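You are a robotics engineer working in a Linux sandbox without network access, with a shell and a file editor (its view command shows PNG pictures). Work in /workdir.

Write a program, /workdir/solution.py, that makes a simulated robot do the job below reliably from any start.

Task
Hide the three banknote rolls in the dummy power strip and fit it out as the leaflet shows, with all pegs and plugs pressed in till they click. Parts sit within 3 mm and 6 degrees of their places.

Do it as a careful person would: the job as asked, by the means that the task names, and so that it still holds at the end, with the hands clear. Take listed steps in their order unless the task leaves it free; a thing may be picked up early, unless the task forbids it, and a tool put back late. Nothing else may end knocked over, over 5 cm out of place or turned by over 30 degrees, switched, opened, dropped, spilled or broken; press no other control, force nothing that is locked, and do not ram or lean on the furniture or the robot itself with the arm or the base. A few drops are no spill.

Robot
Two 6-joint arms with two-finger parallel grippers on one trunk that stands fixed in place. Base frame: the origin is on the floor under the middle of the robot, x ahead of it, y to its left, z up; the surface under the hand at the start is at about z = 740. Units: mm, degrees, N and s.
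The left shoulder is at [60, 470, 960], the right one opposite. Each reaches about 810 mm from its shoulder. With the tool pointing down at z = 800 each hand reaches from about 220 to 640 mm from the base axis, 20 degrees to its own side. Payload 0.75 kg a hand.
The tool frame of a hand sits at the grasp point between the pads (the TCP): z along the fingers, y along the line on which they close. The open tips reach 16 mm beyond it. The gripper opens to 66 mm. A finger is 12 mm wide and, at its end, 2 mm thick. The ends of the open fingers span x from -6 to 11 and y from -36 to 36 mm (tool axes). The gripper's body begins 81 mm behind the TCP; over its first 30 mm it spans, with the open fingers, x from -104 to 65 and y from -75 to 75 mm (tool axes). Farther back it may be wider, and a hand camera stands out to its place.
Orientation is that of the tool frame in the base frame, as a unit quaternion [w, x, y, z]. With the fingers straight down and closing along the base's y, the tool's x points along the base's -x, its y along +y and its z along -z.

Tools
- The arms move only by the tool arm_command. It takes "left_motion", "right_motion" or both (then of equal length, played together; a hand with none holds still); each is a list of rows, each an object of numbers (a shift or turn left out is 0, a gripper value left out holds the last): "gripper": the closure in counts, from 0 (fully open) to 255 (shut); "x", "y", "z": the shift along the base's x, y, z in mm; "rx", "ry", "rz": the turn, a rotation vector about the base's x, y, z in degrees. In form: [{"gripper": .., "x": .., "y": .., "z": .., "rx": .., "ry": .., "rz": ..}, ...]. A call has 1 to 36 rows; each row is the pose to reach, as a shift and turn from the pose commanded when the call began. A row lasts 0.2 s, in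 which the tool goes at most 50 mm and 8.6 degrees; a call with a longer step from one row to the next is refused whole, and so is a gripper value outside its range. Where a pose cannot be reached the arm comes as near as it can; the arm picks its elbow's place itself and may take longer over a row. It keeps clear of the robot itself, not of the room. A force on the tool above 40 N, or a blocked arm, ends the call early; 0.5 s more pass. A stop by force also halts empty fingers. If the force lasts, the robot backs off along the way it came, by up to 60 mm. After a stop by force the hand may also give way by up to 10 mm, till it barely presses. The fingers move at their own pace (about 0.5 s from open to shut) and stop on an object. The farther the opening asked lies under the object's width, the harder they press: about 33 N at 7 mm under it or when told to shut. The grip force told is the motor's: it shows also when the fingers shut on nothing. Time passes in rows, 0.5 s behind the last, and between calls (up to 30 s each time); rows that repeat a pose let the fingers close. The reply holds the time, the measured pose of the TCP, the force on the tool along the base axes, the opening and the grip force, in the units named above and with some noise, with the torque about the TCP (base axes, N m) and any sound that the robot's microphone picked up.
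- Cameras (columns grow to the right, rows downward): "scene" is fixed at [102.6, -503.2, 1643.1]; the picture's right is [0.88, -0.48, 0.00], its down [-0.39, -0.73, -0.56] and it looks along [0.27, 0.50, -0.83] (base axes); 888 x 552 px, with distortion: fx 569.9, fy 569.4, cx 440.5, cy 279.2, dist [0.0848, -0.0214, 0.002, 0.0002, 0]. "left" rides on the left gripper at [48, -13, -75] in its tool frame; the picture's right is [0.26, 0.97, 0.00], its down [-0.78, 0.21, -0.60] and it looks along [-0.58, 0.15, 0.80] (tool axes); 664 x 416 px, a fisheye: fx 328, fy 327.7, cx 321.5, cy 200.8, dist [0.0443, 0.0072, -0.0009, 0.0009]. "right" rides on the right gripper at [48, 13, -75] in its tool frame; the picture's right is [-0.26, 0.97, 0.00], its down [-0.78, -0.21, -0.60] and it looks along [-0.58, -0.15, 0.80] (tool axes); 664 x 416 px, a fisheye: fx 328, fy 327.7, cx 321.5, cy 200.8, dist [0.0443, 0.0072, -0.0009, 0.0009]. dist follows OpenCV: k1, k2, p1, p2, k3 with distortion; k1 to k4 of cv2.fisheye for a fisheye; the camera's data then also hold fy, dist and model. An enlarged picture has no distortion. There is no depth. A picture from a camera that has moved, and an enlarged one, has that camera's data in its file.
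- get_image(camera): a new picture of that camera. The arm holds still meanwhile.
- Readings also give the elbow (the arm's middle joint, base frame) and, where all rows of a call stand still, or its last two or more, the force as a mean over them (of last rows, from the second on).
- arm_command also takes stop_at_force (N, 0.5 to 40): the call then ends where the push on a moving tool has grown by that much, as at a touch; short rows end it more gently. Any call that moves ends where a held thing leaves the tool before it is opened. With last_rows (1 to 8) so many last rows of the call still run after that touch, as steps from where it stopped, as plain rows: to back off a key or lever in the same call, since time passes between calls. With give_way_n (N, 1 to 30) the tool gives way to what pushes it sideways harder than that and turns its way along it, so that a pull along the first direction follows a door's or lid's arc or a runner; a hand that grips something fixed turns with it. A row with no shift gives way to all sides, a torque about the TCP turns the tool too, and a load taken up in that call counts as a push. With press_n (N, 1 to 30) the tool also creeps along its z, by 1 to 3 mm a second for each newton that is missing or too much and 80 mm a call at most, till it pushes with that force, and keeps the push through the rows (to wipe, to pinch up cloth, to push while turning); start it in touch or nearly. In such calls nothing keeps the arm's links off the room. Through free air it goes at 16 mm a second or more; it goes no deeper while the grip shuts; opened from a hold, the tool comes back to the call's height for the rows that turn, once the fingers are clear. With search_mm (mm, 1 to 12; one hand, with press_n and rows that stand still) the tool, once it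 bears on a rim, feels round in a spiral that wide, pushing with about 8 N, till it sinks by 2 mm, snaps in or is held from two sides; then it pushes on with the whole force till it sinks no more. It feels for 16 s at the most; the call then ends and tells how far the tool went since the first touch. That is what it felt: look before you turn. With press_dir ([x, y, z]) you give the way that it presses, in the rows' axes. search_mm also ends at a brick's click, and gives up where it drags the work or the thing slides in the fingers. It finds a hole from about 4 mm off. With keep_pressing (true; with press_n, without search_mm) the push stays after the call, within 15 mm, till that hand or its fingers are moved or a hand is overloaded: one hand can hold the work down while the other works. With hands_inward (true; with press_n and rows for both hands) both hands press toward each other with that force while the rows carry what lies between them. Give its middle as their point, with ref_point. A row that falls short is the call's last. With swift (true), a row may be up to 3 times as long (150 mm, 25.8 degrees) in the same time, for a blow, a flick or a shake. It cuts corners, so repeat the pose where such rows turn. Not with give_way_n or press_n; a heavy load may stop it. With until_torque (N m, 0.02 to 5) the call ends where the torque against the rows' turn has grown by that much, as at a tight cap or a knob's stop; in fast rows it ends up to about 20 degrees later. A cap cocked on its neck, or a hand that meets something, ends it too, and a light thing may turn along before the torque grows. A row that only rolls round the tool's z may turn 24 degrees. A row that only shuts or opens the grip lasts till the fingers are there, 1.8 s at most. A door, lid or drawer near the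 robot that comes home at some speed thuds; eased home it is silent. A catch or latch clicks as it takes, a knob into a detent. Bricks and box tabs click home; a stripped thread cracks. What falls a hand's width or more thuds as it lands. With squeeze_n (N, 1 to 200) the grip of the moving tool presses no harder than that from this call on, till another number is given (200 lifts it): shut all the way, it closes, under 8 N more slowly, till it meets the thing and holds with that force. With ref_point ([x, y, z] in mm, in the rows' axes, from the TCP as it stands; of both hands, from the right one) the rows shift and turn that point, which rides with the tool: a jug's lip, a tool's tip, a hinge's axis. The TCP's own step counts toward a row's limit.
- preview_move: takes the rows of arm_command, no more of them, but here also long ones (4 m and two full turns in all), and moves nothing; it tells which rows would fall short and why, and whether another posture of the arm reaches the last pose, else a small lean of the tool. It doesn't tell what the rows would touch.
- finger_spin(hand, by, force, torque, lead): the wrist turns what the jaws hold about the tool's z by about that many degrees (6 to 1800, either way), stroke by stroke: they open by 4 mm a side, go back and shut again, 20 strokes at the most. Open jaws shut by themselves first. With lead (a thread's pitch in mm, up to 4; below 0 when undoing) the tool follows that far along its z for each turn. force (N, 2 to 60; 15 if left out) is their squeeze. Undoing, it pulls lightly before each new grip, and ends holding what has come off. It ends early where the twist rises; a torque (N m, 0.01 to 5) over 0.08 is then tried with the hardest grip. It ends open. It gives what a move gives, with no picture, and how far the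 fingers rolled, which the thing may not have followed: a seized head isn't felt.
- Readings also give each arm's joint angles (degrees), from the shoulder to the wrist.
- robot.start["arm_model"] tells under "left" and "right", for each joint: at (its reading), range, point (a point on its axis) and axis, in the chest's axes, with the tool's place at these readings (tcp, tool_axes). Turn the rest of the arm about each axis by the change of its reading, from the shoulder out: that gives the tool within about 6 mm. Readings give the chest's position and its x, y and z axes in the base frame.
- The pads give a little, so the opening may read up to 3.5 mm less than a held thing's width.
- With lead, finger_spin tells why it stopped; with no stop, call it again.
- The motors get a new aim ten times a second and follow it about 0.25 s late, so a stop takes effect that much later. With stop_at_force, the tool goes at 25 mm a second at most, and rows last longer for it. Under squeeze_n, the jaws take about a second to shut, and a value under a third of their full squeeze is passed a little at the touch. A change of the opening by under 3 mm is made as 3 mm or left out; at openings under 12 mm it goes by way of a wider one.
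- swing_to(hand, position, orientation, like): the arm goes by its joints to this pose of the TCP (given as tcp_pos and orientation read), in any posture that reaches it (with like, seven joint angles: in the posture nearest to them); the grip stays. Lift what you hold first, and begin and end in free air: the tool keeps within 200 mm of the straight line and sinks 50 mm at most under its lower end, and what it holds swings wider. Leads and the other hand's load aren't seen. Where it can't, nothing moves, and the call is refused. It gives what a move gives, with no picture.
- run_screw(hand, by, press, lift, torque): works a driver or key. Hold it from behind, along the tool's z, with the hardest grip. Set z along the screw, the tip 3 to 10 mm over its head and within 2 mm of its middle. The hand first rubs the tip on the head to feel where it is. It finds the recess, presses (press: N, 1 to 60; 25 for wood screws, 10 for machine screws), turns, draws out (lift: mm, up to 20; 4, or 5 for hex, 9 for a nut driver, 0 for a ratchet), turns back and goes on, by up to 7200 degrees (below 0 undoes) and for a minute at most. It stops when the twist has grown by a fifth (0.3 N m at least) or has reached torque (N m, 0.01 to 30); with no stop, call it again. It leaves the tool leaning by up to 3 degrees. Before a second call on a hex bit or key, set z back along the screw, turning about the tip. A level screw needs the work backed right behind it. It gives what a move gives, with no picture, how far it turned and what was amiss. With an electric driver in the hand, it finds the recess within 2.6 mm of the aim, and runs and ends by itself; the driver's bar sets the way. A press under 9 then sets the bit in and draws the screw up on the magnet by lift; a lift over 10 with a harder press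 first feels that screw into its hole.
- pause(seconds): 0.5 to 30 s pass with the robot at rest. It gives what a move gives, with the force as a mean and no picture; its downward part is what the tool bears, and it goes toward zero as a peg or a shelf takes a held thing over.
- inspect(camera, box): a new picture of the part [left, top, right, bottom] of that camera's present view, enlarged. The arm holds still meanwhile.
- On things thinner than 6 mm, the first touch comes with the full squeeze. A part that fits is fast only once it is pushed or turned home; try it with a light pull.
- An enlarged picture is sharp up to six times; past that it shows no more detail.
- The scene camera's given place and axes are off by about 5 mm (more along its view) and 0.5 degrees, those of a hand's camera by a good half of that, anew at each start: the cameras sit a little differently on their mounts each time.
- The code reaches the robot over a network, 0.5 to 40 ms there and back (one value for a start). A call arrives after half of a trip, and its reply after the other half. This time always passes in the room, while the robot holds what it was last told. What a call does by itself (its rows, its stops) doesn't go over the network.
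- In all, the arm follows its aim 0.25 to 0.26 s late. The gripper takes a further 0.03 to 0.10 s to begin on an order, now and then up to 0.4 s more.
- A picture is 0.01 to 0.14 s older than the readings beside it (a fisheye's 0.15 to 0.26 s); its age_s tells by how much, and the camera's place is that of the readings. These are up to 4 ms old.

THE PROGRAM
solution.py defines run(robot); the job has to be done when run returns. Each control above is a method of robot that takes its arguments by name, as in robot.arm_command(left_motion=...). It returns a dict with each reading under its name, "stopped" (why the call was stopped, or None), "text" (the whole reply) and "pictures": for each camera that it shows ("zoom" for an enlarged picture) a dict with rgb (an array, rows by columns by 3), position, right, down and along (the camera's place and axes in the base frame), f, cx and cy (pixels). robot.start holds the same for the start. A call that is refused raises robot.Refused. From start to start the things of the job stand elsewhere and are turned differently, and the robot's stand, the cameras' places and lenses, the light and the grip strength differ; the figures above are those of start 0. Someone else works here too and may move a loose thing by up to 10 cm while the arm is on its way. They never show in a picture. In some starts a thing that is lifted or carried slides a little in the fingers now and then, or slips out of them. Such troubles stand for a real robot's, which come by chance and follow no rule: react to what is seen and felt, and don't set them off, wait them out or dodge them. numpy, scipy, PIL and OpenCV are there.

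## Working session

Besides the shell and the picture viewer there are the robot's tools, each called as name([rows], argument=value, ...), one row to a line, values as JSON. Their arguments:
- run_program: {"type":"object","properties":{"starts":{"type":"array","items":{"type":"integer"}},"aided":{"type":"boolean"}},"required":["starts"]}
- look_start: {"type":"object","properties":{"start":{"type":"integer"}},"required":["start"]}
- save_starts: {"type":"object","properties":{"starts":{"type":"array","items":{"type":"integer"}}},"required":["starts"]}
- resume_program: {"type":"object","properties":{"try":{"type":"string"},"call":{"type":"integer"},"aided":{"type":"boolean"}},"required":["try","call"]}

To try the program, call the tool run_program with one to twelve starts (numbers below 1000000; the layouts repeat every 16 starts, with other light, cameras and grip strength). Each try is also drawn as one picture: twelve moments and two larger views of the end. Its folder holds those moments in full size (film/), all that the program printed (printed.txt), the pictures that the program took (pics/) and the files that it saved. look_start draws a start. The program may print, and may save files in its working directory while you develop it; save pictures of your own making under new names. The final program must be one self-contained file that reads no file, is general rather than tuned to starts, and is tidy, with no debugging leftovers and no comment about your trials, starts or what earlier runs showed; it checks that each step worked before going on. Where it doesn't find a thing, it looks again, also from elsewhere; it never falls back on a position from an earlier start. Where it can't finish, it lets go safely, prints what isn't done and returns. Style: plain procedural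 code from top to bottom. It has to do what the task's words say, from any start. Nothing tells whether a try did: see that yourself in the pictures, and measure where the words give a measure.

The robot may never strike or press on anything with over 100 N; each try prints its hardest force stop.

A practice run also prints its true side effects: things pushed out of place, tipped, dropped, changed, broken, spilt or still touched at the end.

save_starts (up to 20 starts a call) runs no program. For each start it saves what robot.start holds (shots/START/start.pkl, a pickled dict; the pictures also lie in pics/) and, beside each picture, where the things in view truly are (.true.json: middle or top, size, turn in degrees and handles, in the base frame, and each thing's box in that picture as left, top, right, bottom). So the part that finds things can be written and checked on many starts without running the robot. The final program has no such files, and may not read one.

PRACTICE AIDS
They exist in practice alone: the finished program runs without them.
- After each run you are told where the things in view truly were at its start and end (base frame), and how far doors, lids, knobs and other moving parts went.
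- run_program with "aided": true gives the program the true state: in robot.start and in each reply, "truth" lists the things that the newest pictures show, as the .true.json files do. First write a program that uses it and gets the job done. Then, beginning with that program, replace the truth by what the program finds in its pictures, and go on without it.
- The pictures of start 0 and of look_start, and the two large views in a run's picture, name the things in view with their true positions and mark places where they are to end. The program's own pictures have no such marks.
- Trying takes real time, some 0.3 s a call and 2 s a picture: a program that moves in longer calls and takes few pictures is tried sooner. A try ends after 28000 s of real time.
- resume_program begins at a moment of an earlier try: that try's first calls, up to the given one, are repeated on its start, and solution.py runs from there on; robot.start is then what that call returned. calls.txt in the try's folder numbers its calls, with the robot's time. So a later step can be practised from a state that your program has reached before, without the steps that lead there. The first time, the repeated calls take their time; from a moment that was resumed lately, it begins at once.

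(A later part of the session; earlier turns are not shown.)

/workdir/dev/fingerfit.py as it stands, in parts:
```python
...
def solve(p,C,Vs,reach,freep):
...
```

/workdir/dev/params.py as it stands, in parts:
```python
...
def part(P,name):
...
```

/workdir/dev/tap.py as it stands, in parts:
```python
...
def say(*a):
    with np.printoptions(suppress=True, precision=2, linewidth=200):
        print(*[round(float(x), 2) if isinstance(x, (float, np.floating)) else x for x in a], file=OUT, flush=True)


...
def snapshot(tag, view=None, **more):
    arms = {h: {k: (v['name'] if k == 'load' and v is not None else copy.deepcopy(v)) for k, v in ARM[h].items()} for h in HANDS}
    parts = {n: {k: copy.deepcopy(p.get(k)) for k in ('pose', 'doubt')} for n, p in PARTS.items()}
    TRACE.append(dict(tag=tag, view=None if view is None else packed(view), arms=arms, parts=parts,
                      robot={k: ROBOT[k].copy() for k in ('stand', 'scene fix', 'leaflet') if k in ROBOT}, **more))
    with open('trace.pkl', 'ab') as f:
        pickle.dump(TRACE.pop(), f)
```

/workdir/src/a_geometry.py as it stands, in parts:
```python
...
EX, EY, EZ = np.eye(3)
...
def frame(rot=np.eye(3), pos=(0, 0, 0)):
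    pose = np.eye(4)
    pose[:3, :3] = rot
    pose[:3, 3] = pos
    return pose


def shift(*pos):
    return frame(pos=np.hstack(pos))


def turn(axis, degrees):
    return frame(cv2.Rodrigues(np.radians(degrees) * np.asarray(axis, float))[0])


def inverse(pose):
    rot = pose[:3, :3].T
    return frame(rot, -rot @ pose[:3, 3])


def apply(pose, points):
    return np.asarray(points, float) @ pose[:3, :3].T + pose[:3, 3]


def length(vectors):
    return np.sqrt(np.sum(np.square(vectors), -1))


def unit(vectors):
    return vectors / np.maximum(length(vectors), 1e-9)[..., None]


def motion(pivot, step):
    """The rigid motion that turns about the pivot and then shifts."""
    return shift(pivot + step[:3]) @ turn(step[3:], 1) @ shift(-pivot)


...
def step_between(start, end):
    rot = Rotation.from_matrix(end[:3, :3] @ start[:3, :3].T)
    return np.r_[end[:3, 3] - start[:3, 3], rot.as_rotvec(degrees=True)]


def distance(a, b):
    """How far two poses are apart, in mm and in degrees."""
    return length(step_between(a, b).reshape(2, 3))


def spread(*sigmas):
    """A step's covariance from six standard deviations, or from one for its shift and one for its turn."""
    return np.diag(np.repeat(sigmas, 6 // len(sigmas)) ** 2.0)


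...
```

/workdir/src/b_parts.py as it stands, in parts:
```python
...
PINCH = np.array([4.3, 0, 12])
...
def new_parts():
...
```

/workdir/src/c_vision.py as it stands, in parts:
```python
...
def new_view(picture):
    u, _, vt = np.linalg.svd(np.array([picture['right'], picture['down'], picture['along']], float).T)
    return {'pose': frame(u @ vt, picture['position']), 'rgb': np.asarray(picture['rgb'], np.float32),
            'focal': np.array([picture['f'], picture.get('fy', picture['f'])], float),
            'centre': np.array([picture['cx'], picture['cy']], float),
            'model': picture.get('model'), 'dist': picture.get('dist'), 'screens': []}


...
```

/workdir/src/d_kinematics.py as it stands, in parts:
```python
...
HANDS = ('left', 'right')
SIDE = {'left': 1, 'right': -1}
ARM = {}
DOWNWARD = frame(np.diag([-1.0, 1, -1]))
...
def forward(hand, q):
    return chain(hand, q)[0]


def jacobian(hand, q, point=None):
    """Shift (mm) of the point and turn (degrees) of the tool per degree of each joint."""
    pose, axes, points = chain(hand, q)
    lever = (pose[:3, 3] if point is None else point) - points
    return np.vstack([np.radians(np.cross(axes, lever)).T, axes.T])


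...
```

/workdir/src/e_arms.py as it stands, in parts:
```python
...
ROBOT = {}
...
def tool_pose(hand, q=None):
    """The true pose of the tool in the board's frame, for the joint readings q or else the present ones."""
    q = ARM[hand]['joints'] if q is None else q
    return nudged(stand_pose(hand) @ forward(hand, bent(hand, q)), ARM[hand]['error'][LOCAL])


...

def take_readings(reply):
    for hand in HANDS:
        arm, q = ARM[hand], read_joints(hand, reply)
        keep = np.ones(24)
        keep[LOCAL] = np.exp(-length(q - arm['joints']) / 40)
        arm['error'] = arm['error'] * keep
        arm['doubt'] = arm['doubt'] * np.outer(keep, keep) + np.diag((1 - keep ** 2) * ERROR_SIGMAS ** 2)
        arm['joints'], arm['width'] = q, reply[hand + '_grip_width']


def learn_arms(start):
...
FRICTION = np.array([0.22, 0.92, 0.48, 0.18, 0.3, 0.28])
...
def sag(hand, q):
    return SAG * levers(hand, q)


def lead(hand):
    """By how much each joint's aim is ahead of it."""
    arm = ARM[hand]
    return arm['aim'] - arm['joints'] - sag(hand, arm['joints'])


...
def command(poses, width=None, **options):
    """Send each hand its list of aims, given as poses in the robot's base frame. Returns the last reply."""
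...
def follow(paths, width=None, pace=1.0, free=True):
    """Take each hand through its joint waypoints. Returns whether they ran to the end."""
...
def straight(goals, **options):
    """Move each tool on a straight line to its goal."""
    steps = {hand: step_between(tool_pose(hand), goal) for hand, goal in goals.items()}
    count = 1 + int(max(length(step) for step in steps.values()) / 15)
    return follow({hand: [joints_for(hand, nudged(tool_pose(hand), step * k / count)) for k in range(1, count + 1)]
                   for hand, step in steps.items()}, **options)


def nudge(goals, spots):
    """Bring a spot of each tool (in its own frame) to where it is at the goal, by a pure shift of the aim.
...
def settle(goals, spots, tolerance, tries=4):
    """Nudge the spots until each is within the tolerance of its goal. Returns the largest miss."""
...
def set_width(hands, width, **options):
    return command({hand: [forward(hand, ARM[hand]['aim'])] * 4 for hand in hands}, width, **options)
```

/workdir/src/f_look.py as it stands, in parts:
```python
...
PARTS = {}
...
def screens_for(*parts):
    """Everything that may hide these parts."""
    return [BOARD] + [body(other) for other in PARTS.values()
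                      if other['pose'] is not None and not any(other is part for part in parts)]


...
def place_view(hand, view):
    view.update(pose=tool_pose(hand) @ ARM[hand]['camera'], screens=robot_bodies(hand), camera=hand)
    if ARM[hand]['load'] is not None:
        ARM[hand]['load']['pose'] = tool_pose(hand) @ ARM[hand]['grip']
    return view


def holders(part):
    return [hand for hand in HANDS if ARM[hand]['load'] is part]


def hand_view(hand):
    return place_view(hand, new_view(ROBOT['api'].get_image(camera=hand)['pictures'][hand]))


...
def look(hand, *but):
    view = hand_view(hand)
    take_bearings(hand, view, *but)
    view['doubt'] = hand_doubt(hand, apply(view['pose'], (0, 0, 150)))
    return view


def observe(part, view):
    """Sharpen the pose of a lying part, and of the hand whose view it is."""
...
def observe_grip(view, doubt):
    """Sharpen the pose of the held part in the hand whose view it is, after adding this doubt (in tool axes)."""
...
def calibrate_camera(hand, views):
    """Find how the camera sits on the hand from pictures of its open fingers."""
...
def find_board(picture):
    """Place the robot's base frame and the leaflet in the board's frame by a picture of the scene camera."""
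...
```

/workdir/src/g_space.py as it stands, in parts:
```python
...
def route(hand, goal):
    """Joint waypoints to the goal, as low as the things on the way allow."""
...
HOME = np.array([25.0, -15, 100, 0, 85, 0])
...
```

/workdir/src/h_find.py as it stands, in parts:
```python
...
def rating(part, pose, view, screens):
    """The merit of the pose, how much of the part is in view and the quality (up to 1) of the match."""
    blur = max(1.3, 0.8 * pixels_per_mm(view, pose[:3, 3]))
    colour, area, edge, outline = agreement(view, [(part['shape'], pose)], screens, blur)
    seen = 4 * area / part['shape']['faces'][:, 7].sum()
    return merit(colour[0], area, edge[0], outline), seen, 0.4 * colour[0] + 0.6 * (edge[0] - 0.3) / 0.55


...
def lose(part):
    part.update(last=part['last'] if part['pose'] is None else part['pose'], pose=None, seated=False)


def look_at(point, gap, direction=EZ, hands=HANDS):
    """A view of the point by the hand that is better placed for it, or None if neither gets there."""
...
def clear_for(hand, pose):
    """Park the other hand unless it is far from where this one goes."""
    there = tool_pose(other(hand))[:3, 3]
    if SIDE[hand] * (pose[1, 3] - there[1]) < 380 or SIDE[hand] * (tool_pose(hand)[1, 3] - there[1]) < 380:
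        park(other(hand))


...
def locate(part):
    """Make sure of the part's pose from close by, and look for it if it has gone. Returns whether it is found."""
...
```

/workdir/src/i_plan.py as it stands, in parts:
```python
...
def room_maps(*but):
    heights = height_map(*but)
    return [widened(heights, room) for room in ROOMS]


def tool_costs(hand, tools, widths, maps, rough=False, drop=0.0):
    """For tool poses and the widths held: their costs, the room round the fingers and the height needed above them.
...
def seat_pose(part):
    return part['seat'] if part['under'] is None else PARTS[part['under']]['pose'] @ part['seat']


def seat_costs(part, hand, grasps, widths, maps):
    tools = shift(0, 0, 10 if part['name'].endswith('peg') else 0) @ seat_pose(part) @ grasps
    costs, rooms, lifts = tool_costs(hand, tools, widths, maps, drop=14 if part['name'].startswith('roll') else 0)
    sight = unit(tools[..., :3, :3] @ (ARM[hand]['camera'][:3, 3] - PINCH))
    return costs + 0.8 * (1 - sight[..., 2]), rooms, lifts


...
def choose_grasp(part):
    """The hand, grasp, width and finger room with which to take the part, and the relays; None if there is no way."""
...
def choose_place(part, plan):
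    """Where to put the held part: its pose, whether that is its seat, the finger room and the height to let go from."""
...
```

```bash
cd /workdir && cat src/h_find.py src/i_plan.py; cat dev/lib.py dev/tap.py dev/plan.py dev/e2.py
```

```text
# ---------------------------------------------------------------- finding the parts

FLAT = spread(2.5, 2.5, 0.4, 0.7, 0.7, 6)
LEANING = spread(3, 3, 4, 7, 7, 6)
BOARD_TINT = {}


def colour_gains(view):
    """For each pixel of the picture at half size and each colour, from -1 (surely not it) to 1 (surely it)."""
    if 'gains' not in view:
        logs = np.log(cv2.resize(view['rgb'], None, fx=0.5, fy=0.5, interpolation=cv2.INTER_AREA) + 10)
        faces = visible_faces(view, [BOARD], screens_for()[1:])
        faces = faces[faces[:, 6] == COLOURS.index('board')]
        if len(faces) > 12 or view['camera'] not in BOARD_TINT:
            BOARD_TINT[view['camera']] = np.median(sample(logs, project(view, faces[:, :3]) / 2), 0)
        red, green, blue = np.moveaxis(logs - BOARD_TINT[view['camera']], -1, 0)
        features = red - green, blue - green, (red + green + blue) / 3
        fits = np.array([-4 * np.log1p(sum(((f - m) / s) ** 2 for f, m, s in zip(features, tint, tint[3:])) / 6)
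                         - float(np.log(np.prod(tint[3:]))) for tint in TINTS.values()])
        view['gains'] = np.tanh((fits - fits.max(0) + 2) / 1.5)
    return view['gains']


def agreement(view, bodies, screens, blur, moves=np.zeros((1, 2))):
    """How well the bodies' colours and edges agree with the picture, for each move (pixels) of them.

    Returns the mean for the colours, the area seen, the mean for the edges and the length seen.
    """
    faces, edges, gains = visible_faces(view, bodies, screens), visible_edges(view, bodies, screens), colour_gains(view)
    pixels, across = edge_pixels(view, edges)
    colour = gains[(faces[:, 6].astype(int),) + cells(gains[0], (project(view, faces[:, :3]) + moves[:, None]) / 2 - 0.25)]
    area, outline = faces[:, 7].sum() + 1e-6, edges[:, 6].sum() + 1e-6
    return colour @ faces[:, 7] / area, area, on_edges(view, pixels + moves[:, None], across, blur) @ edges[:, 6] / outline, outline


def merit(colour, area, edge, outline):
    return colour * area + 12 * (edge - 0.4) * outline


def screens_before(view, point, radius, screens):
    """The solids that reach into the line of sight to the ball round the point, as one body."""
    corners, planes = solids_of(screens + view['screens'])
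    eye, centres = view['pose'][:3, 3], corners.mean(1)
    share = np.clip((centres - eye) @ (point - eye) / length(point - eye) ** 2, 0, 1)
    near = length(eye + share[:, None] * (point - eye) - centres) < radius + length(corners - centres[:, None]).max(1)
    return [({'corners': corners[near], 'planes': planes[near]}, frame())]


def ground(points):
    """The height of the board or the table under the points."""
    return np.where((np.abs(points[..., 0] + 75) < 159) & (np.abs(points[..., 1]) < 419), 0.0, TABLE)


def likely_spots(part, view, raised_up):
    """Places on the ground, or on top of other things, where the part's colour shows and nothing known explains it."""
    xs, ys = np.arange(-290, 330, 4), np.arange(-560, 620, 4)
    points = np.stack(np.meshgrid(xs, ys, [0.0], indexing='ij'), -1).reshape(-1, 3)
    heights = height_map(part)[map_cells(points)]
    points[:, 2] = heights if raised_up else ground(points)
    usable = (heights < 65) & ((heights > ground(points) + 1) == raised_up)
    middles, eye = points + apply(part['rests'][0], part['middle']), view['pose'][:3, 3]
    gains = colour_gains(view)
    pixels = cells(gains[0], project(view, middles) / 2)
    gain = gains[part['colour']][pixels].clip(0) * in_picture(view, middles) * (length(middles - eye) < 420)
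    if part['colour'] == COLOURS.index('white'):
        gain *= np.where(ground(points) < 0, 0.6, 1) * (1.3 - 0.5 * gains[COLOURS.index('grey')][pixels].clip(0))
    alike = [body(other) for other in placed_parts(part) if np.any(other['shape']['faces'][:, 6] == part['colour'])
             or other['name'] == 'deck']
    alike += [(BASE, frame())] * (COLOURS[part['colour']] in ('white', 'black'))
    some = np.nonzero(gain > 0)[0]
    far = middles[some] + 60 * unit(middles[some] - eye)
    gain[some[hidden(far, eye, alike + view['screens'] + [(LEAFLET, ROBOT['leaflet'])])]] = 0
    gain = gain.reshape(len(xs), len(ys)).astype(np.float32)
    size = np.sqrt(np.sum(part['shape']['faces'][part['shape']['faces'][:, 6] == part['colour'], 7])) / 28
    blobs = cv2.GaussianBlur(gain, (0, 0), size) - 0.8 * cv2.GaussianBlur(gain, (0, 0), 3 * size)
    peaks = np.nonzero(((blobs == cv2.dilate(blobs, np.ones((9, 9)))) & (blobs > 0.07)).ravel() & usable)[0]
    return [(blobs.ravel()[k], points[k]) for k in peaks]


def rough_poses(part, view, spot, screens, count):
    """The resting poses near the spot that agree best with the view."""
    middle = spot + apply(part['rests'][0], part['middle'])
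    offsets = grid(*[np.arange(-15, 16, 3)] * 2, [0])
    moves = project(view, middle + offsets) - project(view, middle)
    screens, view = screens_before(view, middle, part['radius'], screens), dict(view, screens=[])
    found = []
    for k, rest in enumerate(part['rests']):
        folds = len(part['twins']) if abs(rest[2, 2]) > 0.999 else 1
        for yaw in np.arange(0, 360 / folds, 15):
            pose = shift(spot) @ turn(EZ, yaw) @ rest
            merits = merit(*agreement(view, [(part['shape'], pose)], screens, 2 * pixels_per_mm(view, middle), moves))
            found.append((merits.max() * (1 - 0.1 * (k > 0)), shift(offsets[np.argmax(merits)]) @ pose))
    return [pose for _, pose in sorted(found, key=lambda pair: -pair[0])[:count]]


def rating(part, pose, view, screens):
    """The merit of the pose, how much of the part is in view and the quality (up to 1) of the match."""
    blur = max(1.3, 0.8 * pixels_per_mm(view, pose[:3, 3]))
    colour, area, edge, outline = agreement(view, [(part['shape'], pose)], screens, blur)
    seen = 4 * area / part['shape']['faces'][:, 7].sum()
    return merit(colour[0], area, edge[0], outline), seen, 0.4 * colour[0] + 0.6 * (edge[0] - 0.3) / 0.55


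def best_of(part, view, guesses, screens, doubts=(FLAT, LEANING)):
    """Fit each guess and keep the best, as a dict of its pose, doubt and rating."""
    edge_distances(view)
    results = []
    for doubt in doubts:
        for guess in guesses:
            pivot = guess[:3, 3]
            pose = nudged(guess, fit([view], [(part['shape'], guess)], screens, pivot, doubt + view['doubt'])[0])
            worth, seen, quality = rating(part, pose, view, screens)
            results.append({'merit': worth - 0.06 * abs(worth) * (doubt is LEANING), 'seen': seen, 'quality': quality,
                            'pose': pose, 'guess': guess, 'doubt': doubt})
        results.sort(key=lambda result: -result['merit'])
        guesses = [result['guess'] for result in results[:3]]
    return results[0]


def is_found(result, least=0.55):
    return result is not None and result['quality'] > least and result['seen'] > 0.3


def search(part, views):
    """Look for the part in the views. Returns the best result, which may be a poor one, or None."""
    screens, results = screens_for(part), []
    taken = [other['pose'][:3, 3] for other in placed_parts(part)]
    homes = [pose for pose in [part['last']] + part['homes'] if pose is not None and all(length(pose[:3, 3] - t) > 12 for t in taken)]
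    for pose, view in itertools.product(homes, views):
        _, seen, quality = rating(part, pose, view, screens)
        if seen > 0.3 and quality > 0.1:
            results.append(best_of(part, view, [pose], screens, [FLAT]))
    if not part['sites'] and not any(is_found(result, 0.7) for result in results):
        guesses = [shift(offset) @ homes[0] for offset in grid((-50, -25, 0, 25), range(-100, 101, 25), [0])]
        results += [best_of(part, view, guesses, screens, [spread(10, 10, 0.5, 0.3, 0.3, 3)]) for view in views]
    for raised_up in (False, True) if part['sites'] else ():
        spots = [pair + (view,) for view in views for pair in likely_spots(part, view, raised_up)]
        for _, spot, view in sorted(spots, key=lambda triple: -triple[0])[:4]:
            if any(is_found(result, 0.75) for result in results):
                break
            results.append(best_of(part, view, rough_poses(part, view, spot, screens, 6), screens))
    return max(results, key=lambda result: result['quality'] * min(1, result['seen'] / 0.5), default=None)


def adopt(part, result):
    """Take the result as the part's pose, in the one of its look-alike turns that is nearest to the last pose."""
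    twins = list(part['twins']) + [turn(EX, 180) @ twin for twin in part['twins'] if part['name'].startswith('roll')]
    last = next(pose for pose in [part['last']] + part['homes'] + [frame()] if pose is not None)
    part['pose'] = part['last'] = max((result['pose'] @ twin for twin in twins), key=lambda pose: np.sum(pose[:3, :3] * last[:3, :3]))
    part['doubt'] = result['doubt']


def lose(part):
    part.update(last=part['last'] if part['pose'] is None else part['pose'], pose=None, seated=False)


def look_at(point, gap, direction=EZ, hands=HANDS):
    """A view of the point by the hand that is better placed for it, or None if neither gets there."""
    cost, hand, pose = min((viewpoint(hand, point, gap, direction) for hand in hands), key=lambda choice: choice[0])
    if cost == np.inf:
        return None
    clear_for(hand, pose)
    travel(hand, pose, width=66)
    return look(hand)


def clear_for(hand, pose):
    """Park the other hand unless it is far from where this one goes."""
    there = tool_pose(other(hand))[:3, 3]
    if SIDE[hand] * (pose[1, 3] - there[1]) < 380 or SIDE[hand] * (tool_pose(hand)[1, 3] - there[1]) < 380:
        park(other(hand))


SURVEY = [(x, side * y, 10) for side in (1, -1) for x, y in ((-100, 90), (-160, 310), (-10, 330), (130, 290))] + [(110, -120, 10)]


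def look_for(parts, spots):
    """Look down at one spot after another until all the parts are found."""
    views = []
    for spot in spots:
        view = look_at(np.array(spot, float), 150)
        views += [view] if view else []
        for part in parts:
            result = search(part, [view]) if view and part['pose'] is None else None
            if is_found(result, 0.75) and result['seen'] > 0.5:
                adopt(part, result)
        if all(part['pose'] is not None for part in parts):
            return
    for part in parts:
        result = search(part, views) if part['pose'] is None else None
        if is_found(result):
            adopt(part, result)


def locate(part):
    """Make sure of the part's pose from close by, and look for it if it has gone. Returns whether it is found."""
    for attempt in range(4):
        if part['pose'] is None:
            near = np.zeros(3) if part['last'] is None else part['last'][:3, 3]
            look_for([part], [near * (1, 1, 0)] + sorted(SURVEY, key=lambda spot: length(spot - near)))
        if part['pose'] is None:
            return False
        middle, axis = apply(part['pose'], part['middle']), part['pose'][:3, 2]
        slant = 0.6 * axis * (1, 1, 0) + 0.3 * attempt * unit(RANDOM.normal(size=3)) * (1, 1, 0)
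        view = look_at(middle, 75 if part['sites'] else 150, unit(EZ - slant))
        if view is None:
            continue
        screens, guesses = screens_for(part), [part['pose']]
        if part['sites']:
            floor = ground(middle) if apply(part['pose'], part['points'])[:, 2].min() < 4 else apply(part['pose'], part['points'])[:, 2].min()
            guesses += rough_poses(part, view, np.r_[middle[:2], floor], screens, 6)
        result = best_of(part, view, guesses, screens)
        if not is_found(result, 0.6):
            lose(part)
            result = search(part, [view])
        if is_found(result, 0.6):
            adopt(part, result)
            observe(part, view)
            if length(apply(part['pose'], part['middle']) - middle) < 25:
                return True
    return part['pose'] is not None


# ---------------------------------------------------------------- choosing grasps
# A grasp is the tool's pose in the part's frame. Where no one grasp serves both to take a part and to seat it,
# the part is put down on the way, turned or within the other hand's reach, and taken anew.

ROOMS = (0, 2, 4, 8)
ROOM_COSTS = np.array([1.6, 0.7, 0.25, 0, np.inf])
RELAY_COST = 1.5


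def grasps_of(part):
    """The grasps (by kind and by the part's look-alike turns), their widths and their costs."""
    if 'grasps' not in part:
        found = []
        for (height, heading, width), angle in itertools.product(part['sites'], range(0, 360, 10)):
            grasp = shift(0, 0, height) @ turn(EZ, heading - 90) @ turn(EY, angle) @ DOWNWARD @ shift(-PINCH)
            points = apply(grasp, gripper_points(width + 3))
            points = points[length(points - part['middle']) < part['radius']]
            if not np.any(np.all(part['shape']['planes'] @ np.c_[points, np.ones(len(points))].T < 0, 1)):
                found.append((part['twins'] @ grasp, width, abs(height - part['middle'][2]) / 60))
        part['grasps'] = [np.array(column) for column in zip(*found)]
    return part['grasps']


def room_maps(*but):
    heights = height_map(*but)
    return [widened(heights, room) for room in ROOMS]


def tool_costs(hand, tools, widths, maps, rough=False, drop=0.0):
    """For tool poses and the widths held: their costs, the room round the fingers and the height needed above them.

    With a drop, the tool may stay that much higher.
    """
    costs, grades, lifts = np.full(tools.shape[:-2], np.inf), np.full(tools.shape[:-2], -1), np.zeros(tools.shape[:-2])
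    upright = (tools[..., 2, 2] < -0.4) & (np.abs(tools[..., 2, 1]) < 0.55)
    costs[upright] = strain(hand, tools[upright]) + 1.2 * (1 + tools[upright][:, 2, 2]) + 3 * tools[upright][:, 2, 1] ** 2
    for width in np.unique(widths):
        points, chosen = gripper_points(width + 4, rough), np.isfinite(costs) & (widths == width)
        for grade, heights in enumerate(maps):
            lift = np.zeros(costs.shape)
            lift[chosen] = np.maximum(0, 1.2 - headroom(heights, tools[chosen], points))
            chosen &= lift <= drop
            better = chosen & (ROOM_COSTS[grade] + 0.2 * lift < ROOM_COSTS[grades] + 0.2 * lifts)
            grades[better], lifts[better] = grade, lift[better]
    return costs + ROOM_COSTS[grades] + 0.2 * lifts, np.take(ROOMS, grades), lifts


def seat_pose(part):
    return part['seat'] if part['under'] is None else PARTS[part['under']]['pose'] @ part['seat']


def seat_costs(part, hand, grasps, widths, maps):
    tools = shift(0, 0, 10 if part['name'].endswith('peg') else 0) @ seat_pose(part) @ grasps
    costs, rooms, lifts = tool_costs(hand, tools, widths, maps, drop=14 if part['name'].startswith('roll') else 0)
    sight = unit(tools[..., :3, :3] @ (ARM[hand]['camera'][:3, 3] - PINCH))
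    return costs + 0.8 * (1 - sight[..., 2]), rooms, lifts


def relay_poses(part, heights):
    """Poses in which the part can be put down on the way."""
    if part['name'].startswith('roll'):
        return np.array([PARTS['deck']['pose'] @ shift(0, y, 16) @ turn(EZ, yaw) @ part['rests'][0]
                         for y in range(-135, 136, 54) for yaw in range(0, 360, 180)])
    points = grid(np.arange(-200, 60, 10), np.arange(-380, 381, 10), [0])
    free = cv2.distanceTransform((heights == 0).astype(np.uint8), cv2.DIST_L2, 5)[map_cells(points)] * CELL
    costs = length(points[:, :2] - ROBOT['stand'][:2, 3] - (380, 0)) - 3 * np.minimum(free, 55)
    costs[free < part['radius'] + 4] = np.inf
    spots = []
    while len(spots) < 6 and np.isfinite(costs.min()):
        spots.append(points[np.argmin(costs)])
        costs[length(points - spots[-1]) < 75] = np.inf
    rests = [rest for rest in part['rests'] if min(abs(rest[2, 2]), 1 - abs(rest[2, 2])) < 0.15]
    return np.array([shift(spot) @ turn(EZ, yaw) @ rest for spot in spots for rest in rests for yaw in range(0, 360, 30)]).reshape(-1, 4, 4)


def relay_plan(part, maps, to_seat):
    """The relay poses, the cost of going on from each, and each hand's cost of going on with each kind of grasp."""
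    grasps, widths, own = grasps_of(part)
    relays = relay_poses(part, maps[0]).astype(np.float32)
    there = {hand: np.concatenate([tool_costs(hand, some[:, None, None] @ grasps.astype(np.float32), widths[:, None], maps[2:3], True)[0].min(-1)
                                   for some in np.array_split(relays, 6)]) - ROOM_COSTS[0] for hand in HANDS}
    holding = to_seat
    for _ in range(3):
        onward = RELAY_COST + np.min([there[hand] + own + holding[hand] for hand in HANDS], (0, 2))
        holding = {hand: np.minimum(to_seat[hand], np.min(there[hand] + onward[:, None], 0, initial=np.inf)) for hand in HANDS}
    return relays, onward, holding


def choose_grasp(part):
    """The hand, grasp, width and finger room with which to take the part, and the relays; None if there is no way."""
    (grasps, widths, own), maps = grasps_of(part), room_maps(part)
    to_seat = {hand: seat_costs(part, hand, grasps, widths[:, None], maps)[0].min(1) for hand in HANDS}
    to_take = {hand: tool_costs(hand, part['pose'] @ grasps, widths[:, None], maps) for hand in HANDS}
    relays, onward, holding = relay_plan(part, maps, to_seat)
    totals = np.array([to_take[hand][0] + (own + holding[hand])[:, None] for hand in HANDS])
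    totals += part['setbacks'] * RANDOM.uniform(0, 0.4, totals.shape)
    k, kind, twin = np.unravel_index(np.argmin(totals), totals.shape)
    if totals.min() == np.inf:
        return None
    return {'hand': HANDS[k], 'grasp': grasps[kind, twin], 'width': widths[kind], 'room': to_take[HANDS[k]][1][kind, twin],
            'relays': relays, 'onward': onward, 'cost': totals.min()}


def choose_place(part, plan):
    """Where to put the held part: its pose, whether that is its seat, the finger room and the height to let go from."""
    hand, maps, width = plan['hand'], room_maps(), np.array(plan['width'])
    grasps = part['twins'] @ inverse(ARM[hand]['grip'])
    seat = seat_costs(part, hand, grasps, width, maps)
    relay = tool_costs(hand, plan['relays'][:, None] @ grasps, width, maps, drop=2)
    costs, rooms, lifts = (np.vstack([a, b]) for a, b in zip(seat, relay))
    costs += np.r_[0, np.minimum(plan['onward'], 50)][:, None]
    k, twin = np.unravel_index(np.argmin(costs), costs.shape)
    if costs.min() == np.inf:
        return None
    pose = (seat_pose(part) if k == 0 else plan['relays'][k - 1]) @ part['twins'][twin]
    return {'pose': pose, 'seat': k == 0, 'twin': part['twins'][twin], 'room': rooms[k, twin], 'lift': lifts[k, twin], 'cost': costs.min()}
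import pickle,sys,glob,json,time,os
sys.path.insert(0,'/workdir/dev')
for _f in sorted(glob.glob('/workdir/src/[a-y]_*.py')):
    exec(compile(open(_f).read(),_f,'exec'))
np.set_printoptions(suppress=True,precision=2,linewidth=200)
def load(run):
    return pickle.load(open(f'/workdir/runs/{run}/log.pkl','rb'))
def draw(view,bodies,others=[],scale=1,box=None,gamma=1):
    im=(255*(view['rgb'][...,::-1]/255)**gamma).astype(np.uint8); o=np.zeros(2)
    if box is not None:
        box=[max(0,int(b)) for b in box]; im=im[box[1]:box[3],box[0]:box[2]]; o=np.array(box[:2])
    im=cv2.resize(im,None,fx=scale,fy=scale,interpolation=cv2.INTER_CUBIC)
    if bodies:
      e=visible_edges(view,bodies,others)
      for u,ol in zip((project(view,e[:,:3])-o+.5)*scale-.5,e[:,7]):
        cv2.circle(im,(int(u[0]*16),int(u[1]*16)),14,(255,0,255) if ol else (0,255,255),-1,cv2.LINE_AA,4)
    return im
def crop(view,bodies,point,mm,size=360,others=[],gamma=1):
    u=project(view,np.array(point,float)); r=max(8,int(mm*pixels_per_mm(view,np.array(point,float)))); H,W=view['rgb'].shape[:2]
    u=np.clip(u,0,[W-1,H-1])
    return draw(view,bodies,others,size/(2*r),[u[0]-r,u[1]-r,u[0]+r,u[1]+r],gamma)
def shot(s):
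    S=pickle.load(open(f'/workdir/shots/{s}/start.pkl','rb')); T=json.load(open(glob.glob(f'/workdir/shots/{s}/pics/*scene.true.json')[0]))['things']
    return S,T
from mont import mont
def trace(run):
    out=[]
    with open(glob.glob(f'/workdir/runs/{run}/trace.pkl')[0],'rb') as f:
        while True:
            try: out.append(pickle.load(f))
            except EOFError: return out
def unpack(r):
    for h in HANDS: ARM[h]=dict(r['arms'][h],load=None)
    ROBOT.update(r['robot']); ROBOT.pop('heights',None)
    v=dict(r['view']); v['rgb']=cv2.imdecode(v.pop('png'),1).astype(np.float32); v['screens']=robot_bodies(r.get('hand') or 'scene')
    return v


import pickle, copy
TRACE = []
OUT = open('log.txt', 'w')


def say(*a):
    with np.printoptions(suppress=True, precision=2, linewidth=200):
        print(*[round(float(x), 2) if isinstance(x, (float, np.floating)) else x for x in a], file=OUT, flush=True)


def packed(view):
    d = {k: v for k, v in view.items() if k not in ('rgb', 'distances', 'screens', 'colours')}
    d['png'] = cv2.imencode('.png', view['rgb'].astype(np.uint8))[1]
    return d


def snapshot(tag, view=None, **more):
    arms = {h: {k: (v['name'] if k == 'load' and v is not None else copy.deepcopy(v)) for k, v in ARM[h].items()} for h in HANDS}
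    parts = {n: {k: copy.deepcopy(p.get(k)) for k in ('pose', 'doubt')} for n, p in PARTS.items()}
    TRACE.append(dict(tag=tag, view=None if view is None else packed(view), arms=arms, parts=parts,
                      robot={k: ROBOT[k].copy() for k in ('stand', 'scene fix', 'leaflet') if k in ROBOT}, **more))
    with open('trace.pkl', 'ab') as f:
        pickle.dump(TRACE.pop(), f)
from det import *
STEPS=[['roll 1','roll 2','roll 3'],['deck'],['switch','red socket','yellow socket','green socket','blue socket'],['frame'],['left peg','right peg'],['night light','repeller','charger','adaptor'],['stick']]
def load_layout(run):
    R=trace(run); unpack(R[-1]); PARTS.clear(); PARTS.update(new_parts()); used=set()
    for n,p in PARTS.items():
        xs=[i for i,x in enumerate(Lb) if x['run']==run and x['name']==NAME.get(n) and i not in used]
        if xs: used.add(xs[0]); p['pose']=Lb[xs[0]]['pose']
        elif n in NAME: print('missing',n)
        else: p['pose']=p['homes'][0]
def desc(T): return '%.0f%s'%(np.degrees(np.arccos(-T[2,2])),'^' if T[2,0]>.1 else '_' if T[2,0]<-.1 else '')
if __name__=='__main__':
  for run in [r for r in RUNS if len(sys.argv)<2 or r.split('start')[1] in sys.argv[1].split(',')]:
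    load_layout(run); o=[]; t=time.time()
    for n in sum(STEPS,[]):
        p=PARTS[n]
        if p['pose'] is None: continue
        if p['sites']:
            s=''
            for k in range(4):
                pl=choose_grasp(p)
                if pl is None:
                    G,W,own=grasps_of(p); maps=room_maps(p)
                    s+=' NOPLAN seat%s take%s'%([int(np.isfinite(seat_costs(p,h,G,W[:,None],maps)[0]).sum()) for h in HANDS],[int(np.isfinite(tool_costs(h,p['pose']@G,W[:,None],maps)[0]).sum()) for h in HANDS]); break
                if k==0: s='%.1f'%pl['cost']
                h=pl['hand']; s+=' %s%s/%d'%(h[0].upper(),desc(p['pose']@pl['grasp']),pl['room']); ARM[h].update(load=p,grip=inverse(pl['grasp'])); pc=choose_place(p,pl); ARM[h]['load']=None
                if pc is None: s+=' NOPLACE'; break
                p['pose']=pc['pose']; s+='>%s/%d'%(desc(p['pose']@pl['grasp']),pc['room'])+('+%.0f'%pc['lift'] if pc['lift']>.5 else '')
                if pc['seat']: break
            o.append(n.replace(' socket','').replace(' ','')[:6]+' '+s)
        p['pose']=seat_pose(p); p['seated']=True
    print(run[9:],(-ROBOT['stand'][:2,3]).round(-1),'%.0fs'%(time.time()-t),' | '.join(o),flush=True)
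def run(robot):
    S = robot.start; T = S['truth']; ROBOT['api'] = robot; learn_arms(S)
    v = new_view(S['pictures']['scene']); ROBOT['scene'] = v
    ROBOT['scene fix'] = ROBOT['stand'] = shift(-528, -50, -748); v['pose'] = ROBOT['scene fix'] @ v['pose']
    B = [BOARD, (deck_shape(), shift(-93, 0, 0))]
    settle_scene([v], B, spread(60, 60, 6, .6, .6, 1.5)); level_stand(); v['screens'] = robot_bodies('scene')
    settle_scene([v], B, spread(2, .3)); level_stand(); find_leaflet(v); height_map()
    first = {h: new_view(S['pictures'][h]) for h in HANDS}
    park(HANDS)
    for h in HANDS: say('calib', calibrate_camera(h, [first[h], hand_view(h)]))
    v = scene_view(); say('scene', settle_scene([v], B, spread(2, .3))); snapshot('scene', v, truth=T)
    for xs, ys in (((-250, 200), (170, 450)), ((-250, 200), (-450, -160)), ((-230, 60), (-170, 170)),
                   ((-250, -30), (170, 450)), ((-30, 200), (170, 450)), ((-250, -30), (-450, -160)), ((-30, 200), (-450, -160))):
        snapshot('tile', scene_view(grid(xs, ys, (0, 30)), 10))
    o = np.array([t for t in T if t['name'] == 'socket deck'][0]['centre']) + [93, 0, -8]
    PARTS['deck'] = dict(name='deck', shape=B[1][0], pose=B[1][1], doubt=spread(.3, .1))
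    todo = []
    for i, t in enumerate(T):
        c = t['centre'] - o
        if 'deck' in t['name']: continue
        if 'frame' in t['name']: PARTS['frame'] = dict(name='frame', shape=face_frame_shape(), pose=shift(c - [0, 0, 6]) @ turn(EZ, t['yaw'] + 90), doubt=spread(2, 1)); continue
        if 'roll' in t['name']: PARTS[i] = dict(name=i, shape=roll_shape(), pose=shift(c) @ turn(EX, 90), doubt=spread(2, 1)); continue
        r = 8 if 'peg' in t['name'] else 14
        PARTS[i] = dict(name=i, shape=block_shape(((-r, -r, -c[2]), (r, r, t['foot_top_z'][1] - 748 - c[2]))), pose=shift(c), doubt=spread(5, 5))
        todo.append((t['name'], c))
    todo += [('roll', np.array([-20, 245, 11.])), ('stick', np.array([-170, -365, 40.])), ('base+', np.array([0, 100, 20.])), ('base-', np.array([0, -100, 20.])),
             ('deck+', np.array([-120, 100, 15.])), ('deck-', np.array([-120, -100, 15.]))]
    for h in HANDS:
        for name, c in sorted([t for t in todo if t[1][1] * SIDE[h] > 0], key=lambda t: t[1][0]):
            for k in range(2):
                pose, cost = viewpoint(h, c) if k == 0 else viewpoint(h, c, 45, yaws=[RANDOM.uniform(-180, 180) for _ in range(8)], tilts=[-20, -10, 20, 30])
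                if cost > 20: say('no viewpoint', name); continue
                q = joints_for(h, pose); q0 = ARM[h]['joints']
                ok = travel(h, pose); miss = ARM[h]['joints'] - q; way = np.sign(lead(h))
                before = tool_pose(h); sd = np.sqrt(np.diag(hand_doubt(h, before[:3, 3])))
                t0 = time.process_time(); v = hand_view(h); share = take_bearings(h, v)
                say(h, name, ok, 'miss', miss * way, 'share', share, 'innov', step_between(before, tool_pose(h)), 'sd', sd, time.process_time() - t0)
                snapshot(name, v, hand=h, centre=c, miss=miss, way=way, moved=ARM[h]['joints'] - q0, innov=step_between(before, tool_pose(h)), sd=sd, share=share, k=k)
        say('error', ARM[h]['error'])
        park([h])
```

View /workdir/start0/pics/000_scene.png

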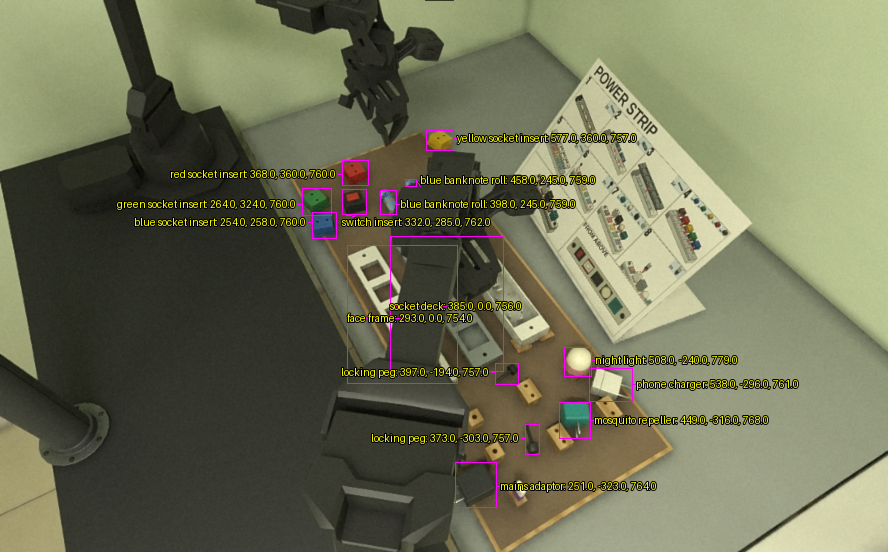

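```bash
cd /workdir && cat > src/j_handle.py <<'EOF'


# ---------------------------------------------------------------- taking and putting down
# Long parts are carried by both hands. Each hand keeps its own estimate (grip) of the part's pose in it.

STIFFNESS = np.array([43, 265, 227, 78, 37, 10.4])
STEADY = spread(0.1, 0.05, 0.1, 0.1, 0.2, 0.1)
SLID = spread(3, 0.5, 4, 2, 9, 2)


def drawn_back(tool, gap):
    """The tool's pose lifted by the gap, square to the line on which the fingers close."""
    return shift(gap * unit(EZ - tool[2, 1] * tool[:3, 1])) @ tool


def opening_for(plan):
    return min(66, plan['width'] + max(4, plan['room'] + 2))


def top_of(part, pose):
    return apply(pose, part['points'])[:, 2].max()


def still_there(part, view):
    _, seen, quality = rating(part, part['pose'], view, screens_for(part))
    say('   there', part['name'], seen, quality)
    return seen < 0.15 or quality > 0.4


def take(part, plan):
    """Go down round the part, shut the fingers on it and lift it. Returns whether it is held."""
    grasps = plan['grasps']
    hands, spots = list(grasps), dict.fromkeys(grasps, PINCH)
    clear = 9 + max(top_of(part, part['pose']) - apply(part['pose'] @ grasp, PINCH)[2] for grasp in grasps.values())

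    def goals(gap):
        return {hand: drawn_back(part['pose'] @ grasp, gap) for hand, grasp in grasps.items()}

    approach(goals(clear + 25), opening_for(plan))
    for gap in (clear, 0):
        for hand in hands:
            view = look(hand, part)
            observe(part, view)
            snapshot('take', view, hand=hand, name=part['name'])
            if not still_there(part, view):
                lose(part)
                return False
        if gap:
            straight(goals(gap))
        else:
            settle(goals(clear), spots, 0.8)
            straight(goals(3), pace=0.4)
        say('   miss', settle(goals(gap), spots, 0.6), [step_between(tool_pose(h), g) for h, g in goals(gap).items()])
    grips = {hand: inverse(tool_pose(hand)) @ part['pose'] for hand in hands}
    set_width(hands, 0, squeeze_n=12 if part['name'].startswith('roll') else 200)
    widths = np.array([ARM[hand]['width'] for hand in hands])
    say('   widths', widths, plan['width'])
    if np.any(np.abs(widths - plan['width'] + 1) > 4):
        set_width(hands, opening_for(plan))
        straight({hand: drawn_back(tool_pose(hand), clear + 25) for hand in hands})
        return False
    for hand in hands:
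        ideal = inverse(grasps[hand])
        error = step_between(shift(-PINCH) @ ideal @ grasps[hand] @ shift(PINCH), shift(-PINCH) @ grips[hand] @ grasps[hand] @ shift(PINCH))
        ARM[hand].update({'load': part, 'grip': motion(PINCH, error * (1, 0, 1, 0.5, 1, 0.3)) @ ideal,
                          'grip doubt': spread(0.8, 0.4, 0.8, 2, 2.5, 2)})
    part['seated'] = False
    straight({hand: shift(0, 0, 25) @ tool_pose(hand) for hand in hands}, pace=0.5)
    return look_at_load(part)


def approach(goals, width=None):
    """Take the hands to their goals through free air."""
    if len(goals) == 1:
        clear_for(*next(iter(goals.items())))
    return follow({hand: route(hand, goal) for hand, goal in goals.items()}, width)


def look_at_load(part, under=None):
    """Look with each hand that holds the part, for its pose in the hand and for the part under its seat."""
    for hand in holders(part):
        if ARM[hand]['width'] < 3:
            return False
        before = tool_pose(hand)
        view = look(hand, under)
        if under is not None:
            observe(under, view)
        result = observe_grip(view, STEADY)
        if result[0] < 0.7:
            result = max(result, observe_grip(view, SLID), key=lambda found: found[0] - 0.08 * (found is not result))
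        say('   grip', hand, result[0], step_between(shift(-PINCH) @ ARM[hand]['grip'], shift(-PINCH) @ result[1]), 'innov', step_between(before, tool_pose(hand)))
        _, ARM[hand]['grip'], ARM[hand]['grip doubt'] = result
        place_view(hand, view)
        snapshot('load', view, hand=hand, name=part['name'])
    return True


def let_go(part, width, rise=35):
    """Open the hands that hold the part and draw them back."""
    hands = holders(part)
    part['pose'] = part['last'] = tool_pose(hands[0]) @ ARM[hands[0]]['grip']
    part['doubt'] = spread(1.5, 3)
    relax(hands)
    set_width(hands, width)
    for hand in hands:
        ARM[hand]['load'] = None
    straight({hand: drawn_back(tool_pose(hand), rise) for hand in hands}, pace=0.4)


def relax(hands):
    """Take back what the aims lead by beyond the joints' friction, so that the hands stop pushing."""
    aims = {hand: ARM[hand]['aim'] - lead(hand) + lead(hand).clip(-0.8 * FRICTION, 0.8 * FRICTION) for hand in hands}
    command({hand: [forward(hand, aim) for aim in np.linspace(ARM[hand]['aim'], aims[hand], 4)[[1, 2, 3, 3]]] for hand in hands})


def push(spots, force):
    """Push straight down with a spot of each tool, with a force that grows to this. Returns whether it clicked."""
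    aims = {}
    for hand, spot in spots.items():
        q = ARM[hand]['joints']
        slopes = jacobian(hand, q, apply(forward(hand, q), spot))
        way = np.linalg.solve(slopes.T @ slopes + 0.01 * np.eye(6), slopes.T @ np.r_[-EZ, 0, 0, 0])
        torques = -np.degrees(slopes[2]) * force / 1000
        aim = q + sag(hand, q) + np.degrees(torques / STIFFNESS) + np.tanh(way / 0.01) * FRICTION
        aims[hand] = [forward(hand, p) for p in np.linspace(ARM[hand]['aim'], aim, 7)[[1, 2, 3, 4, 5, 6, 6, 6]]]
    reply = command(aims)
    say('   push', force, reply['stopped'], [(reply[h + '_ft_force'], apply(tool_pose(h), s)) for h, s in spots.items()], reply.get('sound'))
    return 'click' in reply['text']
EOF
cat > src/k_job.py <<'EOF'


def put(part, plan, place):
    """Lower the held part to its place and let go. Returns whether it clicked."""
    hands = holders(part)
    under = PARTS.get(part['under']) if place['seat'] else None
    depth = entry_depth(part) if place['seat'] else 0

    def target():
        return seat_pose(part) @ place['twin'] if place['seat'] else place['pose']

    def goals(gap):
        return {hand: shift(0, 0, gap) @ target() @ inverse(ARM[hand]['grip']) for hand in hands}

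    def spots():
        return {hand: apply(ARM[hand]['grip'], lead_point(part, hand)) for hand in hands}

    def errors():
        return np.array([apply(tool_pose(hand), spot) - apply(goals(0)[hand], spot) for hand, spot in spots().items()])

    if len(hands) == 1:
        moved = approach(goals(depth + 30))
    else:
        moved = straight({hand: shift(0, 0, max(0, goal[2, 3] - tool_pose(hand)[2, 3])) @ tool_pose(hand) for hand, goal in goals(depth + 20).items()}) and straight(goals(depth + 20), pace=0.6)
    for gap in (10, 3, None):
        if not look_at_load(part, under):
            return False
        say('   at', errors(), [step_between(tool_pose(h), g)[3:] for h, g in goals(0).items()])
        if gap == 10:
            straight(goals(depth + gap), pace=0.5)
        say('   settle', settle(goals(depth + (gap or 1.5)), spots(), 0.25), errors())
    clicked = False
    floor = place['lift']
    for gap in np.r_[np.arange(depth - 2, floor, -5), floor - 1, floor - 1]:
        nudge(goals(gap), spots())
        say('   down', gap, errors())
    if depth > 10 and not part['name'].startswith(('roll', 'frame', 'left', 'right')):
        for force in (8, 16, 24, 32):
            clicked = push(spots(), force)
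            say('   pushed', errors())
            if clicked:
                break
    look_at_load(part, under)
    say('   final', errors())
    let_go(part, opening_for(dict(plan, room=place['room'])))
    return clicked


def entry_depth(part):
    name = part['name']
    return 12 if name.startswith('roll') else 4.6 if name == 'deck' else 17.5 if name == 'frame' else 34.6 if name.endswith('peg') else 6 if part['under'] == 'deck' else 11 if name == 'stick' else 19


def lead_point(part, hand):
    if not part['sites']:
        return apply(inverse(ARM[hand]['grip']), PINCH) * EY
    return np.zeros(3) if part['name'].startswith('roll') else part['points'][:, 2].min() * EZ


def choose_ends(part):
    """The grasps with which both hands carry a long part, near its ends."""
    maps, grasps = room_maps(part), {}
    for hand in HANDS:
        height = part['points'][:, 2].max() - 3.5
        tries = np.array([shift(0, SIDE[hand] * y, height) @ turn(EX, -SIDE[hand] * lean) @ turn(EZ, yaw) @ DOWNWARD @ shift(-PINCH)
                          for y in (108, 135) for lean in range(0, 51, 5) for yaw in (90, -90)])
        seat = seat_costs(part, hand, tries, np.array(58.0), maps)[0]
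        costs = seat + tool_costs(hand, part['pose'] @ tries, np.array(58.0), maps)[0]
        costs += 0.02 * np.maximum(0, 190 - SIDE[hand] * apply(inverse(DOWNWARD), np.zeros(3))[1] - SIDE[hand] * (tries @ np.array([0, 0, -120, 1.0]))[:, 1])
        say('   ends', hand, costs.min(), np.argmin(costs))
        if costs.min() == np.inf:
            return None
        grasps[hand] = tries[np.argmin(costs)]
    return {'grasps': grasps, 'width': 58, 'room': 8}


def check_seat(part, hands):
    for hand in hands:
        view = look(hand, part)
        observe(part, view)
        snapshot('seat', view, hand=hand, name=part['name'])
        still_there(part, view)
    miss = min((step_between(seat_pose(part) @ twin, part['pose']) for twin in part['twins']), key=lambda step: length(step[3:]))
    say('   seat miss', miss)
    return length(miss[:3]) < 2.5 and (length(miss[3:]) < 4 or len(part['twins']) > 2)


def fit_in(part):
    for attempt in range(3):
        say(part['name'], attempt, ROBOT['clock'])
        if not locate(part):
            say('   not found')
            continue
        plan = choose_grasp(part) if part['sites'] else choose_ends(part)
        if plan is None:
            say('   no plan')
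            return False
        if part['sites']:
            plan['grasps'] = {plan['hand']: plan['grasp']}
        say('   plan', plan.get('cost'), plan['room'], [(h, (part['pose'] @ g)[:3, 2]) for h, g in plan['grasps'].items()], part['pose'][:3, 3])
        if not take(part, plan):
            part['setbacks'] += 1
            if holders(part):
                let_go(part, 66)
            continue
        place = choose_place(part, plan) if part['sites'] else {'seat': True, 'twin': frame(), 'room': 8, 'lift': 0}
        if place is None:
            say('   no place')
            return False
        if part['name'].endswith('peg') and place['seat']:
            place['lift'] = 10
        say('   place', place['seat'], place['room'], place['lift'], place.get('cost'))
        clicked = put(part, plan, place)
        if holders(part):
            let_go(part, 66)
        if place['seat']:
            if part['name'].startswith('roll'):
                part['pose'] = seat_pose(part)
            part['seated'] = check_seat(part, list(plan['grasps']))
            if part['seated']:
                twin = min(part['twins'], key=lambda twin: distance(part['pose'] @ twin, seat_pose(part))[1])
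                part['pose'] = part['pose'] @ twin
            return part['seated']
    return False


def begin(robot):
    ROBOT['api'] = robot
    PARTS.update(new_parts())
    learn_arms(robot.start)
    say('board', find_board(robot.start['pictures']['scene']), ROBOT['stand'][:3, 3])
    for hand in HANDS:
        first = new_view(robot.start['pictures'][hand])
        follow({hand: [HOME]})
        say('calib', calibrate_camera(hand, [first, hand_view(hand)]))
    say('board', find_board(robot.get_image(camera='scene')['pictures']['scene']), ROBOT['stand'][:3, 3])
    for hand in HANDS:
        view = look_at(np.array([-30, SIDE[hand] * 110, 15.0]), 150, hands=[hand])
        snapshot('first', view, hand=hand)
EOF
python - <<'EOF'
import re
p='/workdir/src/e_arms.py'; s=open(p).read()
s=s.replace("def take_readings(reply):\n","def take_readings(reply):\n    ROBOT['clock'] = reply['clock']\n")
open(p,'w').write(s)
p='/workdir/dev/tap.py'; s=open(p).read()
s=s.replace("('rgb', 'distances', 'screens', 'colours')","('rgb', 'distances', 'screens', 'gains')").replace("('pose', 'doubt')","('pose', 'doubt', 'seated')").replace("'scene fix', ","")
open(p,'w').write(s)
EOF
cat dev/det.py; cat dev/show.py; cat dev/mont.py; sed -n 1,12p runs/011_start1/calls.txt; ls runs/011_start1 | head
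```

```text
from label import *
NAME={'switch':'switch insert','left peg':'locking peg','right peg':'locking peg','charger':'phone charger','adaptor':'mains adaptor','repeller':'mosquito repeller','stick':'stick','night light':'night light',**{c+' socket':c+' socket insert' for c in('red','yellow','green','blue')}}
Lb=pickle.load(open('labels.pkl','rb'))
def perr(part,P,Q):
    return min(((length(apply(P,part['middle'])-apply(Q@S,part['middle'])),distance(P,Q@S)[1]) for S in part['twins']),key=lambda a:a[1])
ORDER=['deck','frame','roll 1','roll 2','roll 3','stick','yellow socket','green socket','blue socket','repeller','night light','switch','red socket','adaptor','left peg','right peg','charger']
if __name__=='__main__':
  ims=[]
  for run in [r for r in RUNS if len(sys.argv)<2 or r.split('start')[1] in sys.argv[1].split(',')]:
    R=trace(run); V=[dict(unpack(R[i]),camera='scene') for i in (1,2,3)]; PARTS.clear(); PARTS.update(new_parts()); BOARD_TINT.clear(); t=time.time(); o=[]
    for v in V: colour_gains(v)
    for n in ORDER:
        p=PARTS[n]; r=search(p,V)
        if is_found(r,.3): p['pose']=r['pose']
        es=[perr(p,r['pose'],x['pose']) for x in Lb if x['run']==run and x['name']==NAME.get(n)] if r else []
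        e=min(es) if es else (0,0)
        if r is None: o.append(n+':NONE')
        elif r['quality']<.65 or e[0]>5 or e[1]>12: o.append('%s q%.2f s%.1f e%.0f/%.0f'%(n,r['quality'],r['seen'],*e))
    print(run[4:],'%.0fs'%(time.time()-t),'; '.join(o),flush=True)
    ims+=[draw(v,[body(p) for p in placed_parts()],[BOARD]) for v in V[:2]]
  mont(ims[:6],'v.png',2,.85)
from label import *
SH=shapes(); Lb=pickle.load(open('labels.pkl','rb')); ims=[]; TR={}
names=sys.argv[2].split(','); N=int(sys.argv[1])
for n in names:
    xs=[x for x in Lb if n in x['name']]
    for x in [xs[i] for i in np.linspace(int(sys.argv[3]) if len(sys.argv)>3 else 0,len(xs)-1,N).astype(int)]:
        R=TR.setdefault(x['run'],None) or trace(x['run']); TR[x['run']]=R
        v=unpack(R[x['idx'][-1]]); sh=SH[x['name']]; z=sh['corners'][...,2]
        ims.append(crop(v,[(sh,x['pose'])],apply(x['pose'],[0,0,(z.min()+z.max())/2]),26 if 'peg' in n else 38,250,[BOARD],.75)[:250,:250])
mont(ims,'v.png',N,1)
import cv2, numpy as np, sys
def mont(fs,out,cols=2,scale=1.0):
    ims=[cv2.imread(f) if isinstance(f,str) else f for f in fs]
    if scale!=1: ims=[cv2.resize(i,None,fx=scale,fy=scale,interpolation=cv2.INTER_AREA if scale<1 else cv2.INTER_CUBIC) for i in ims]
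    H=max(i.shape[0] for i in ims); W=max(i.shape[1] for i in ims)
    rows=(len(ims)+cols-1)//cols
    o=np.zeros((rows*H,cols*W,3),np.uint8)
    for k,i in enumerate(ims):
        y,x=k//cols*H,k%cols*W
        o[y:y+i.shape[0],x:x+i.shape[1]]=i
        if isinstance(fs[k],str): cv2.putText(o,fs[k].split('/')[-1][:-4],(x+4,y+14),0,0.45,(0,255,255),1)
    cv2.imwrite(out,o)
if __name__=='__main__':
    mont(sys.argv[3:],'/workdir/dev/v.png',int(sys.argv[1]),float(sys.argv[2]))
1 4.5 s arm_command
2 8.8 s arm_command
3 8.8 s get_image
4 8.9 s get_image
5 9.1 s get_image
6 9.2 s inspect
7 9.2 s inspect
8 9.2 s inspect
9 9.3 s inspect
10 9.3 s inspect
11 9.4 s inspect
12 9.4 s inspect
calls.txt
film
film.png
log.txt
pics
printed.txt
solution.py
trace.pkl
```

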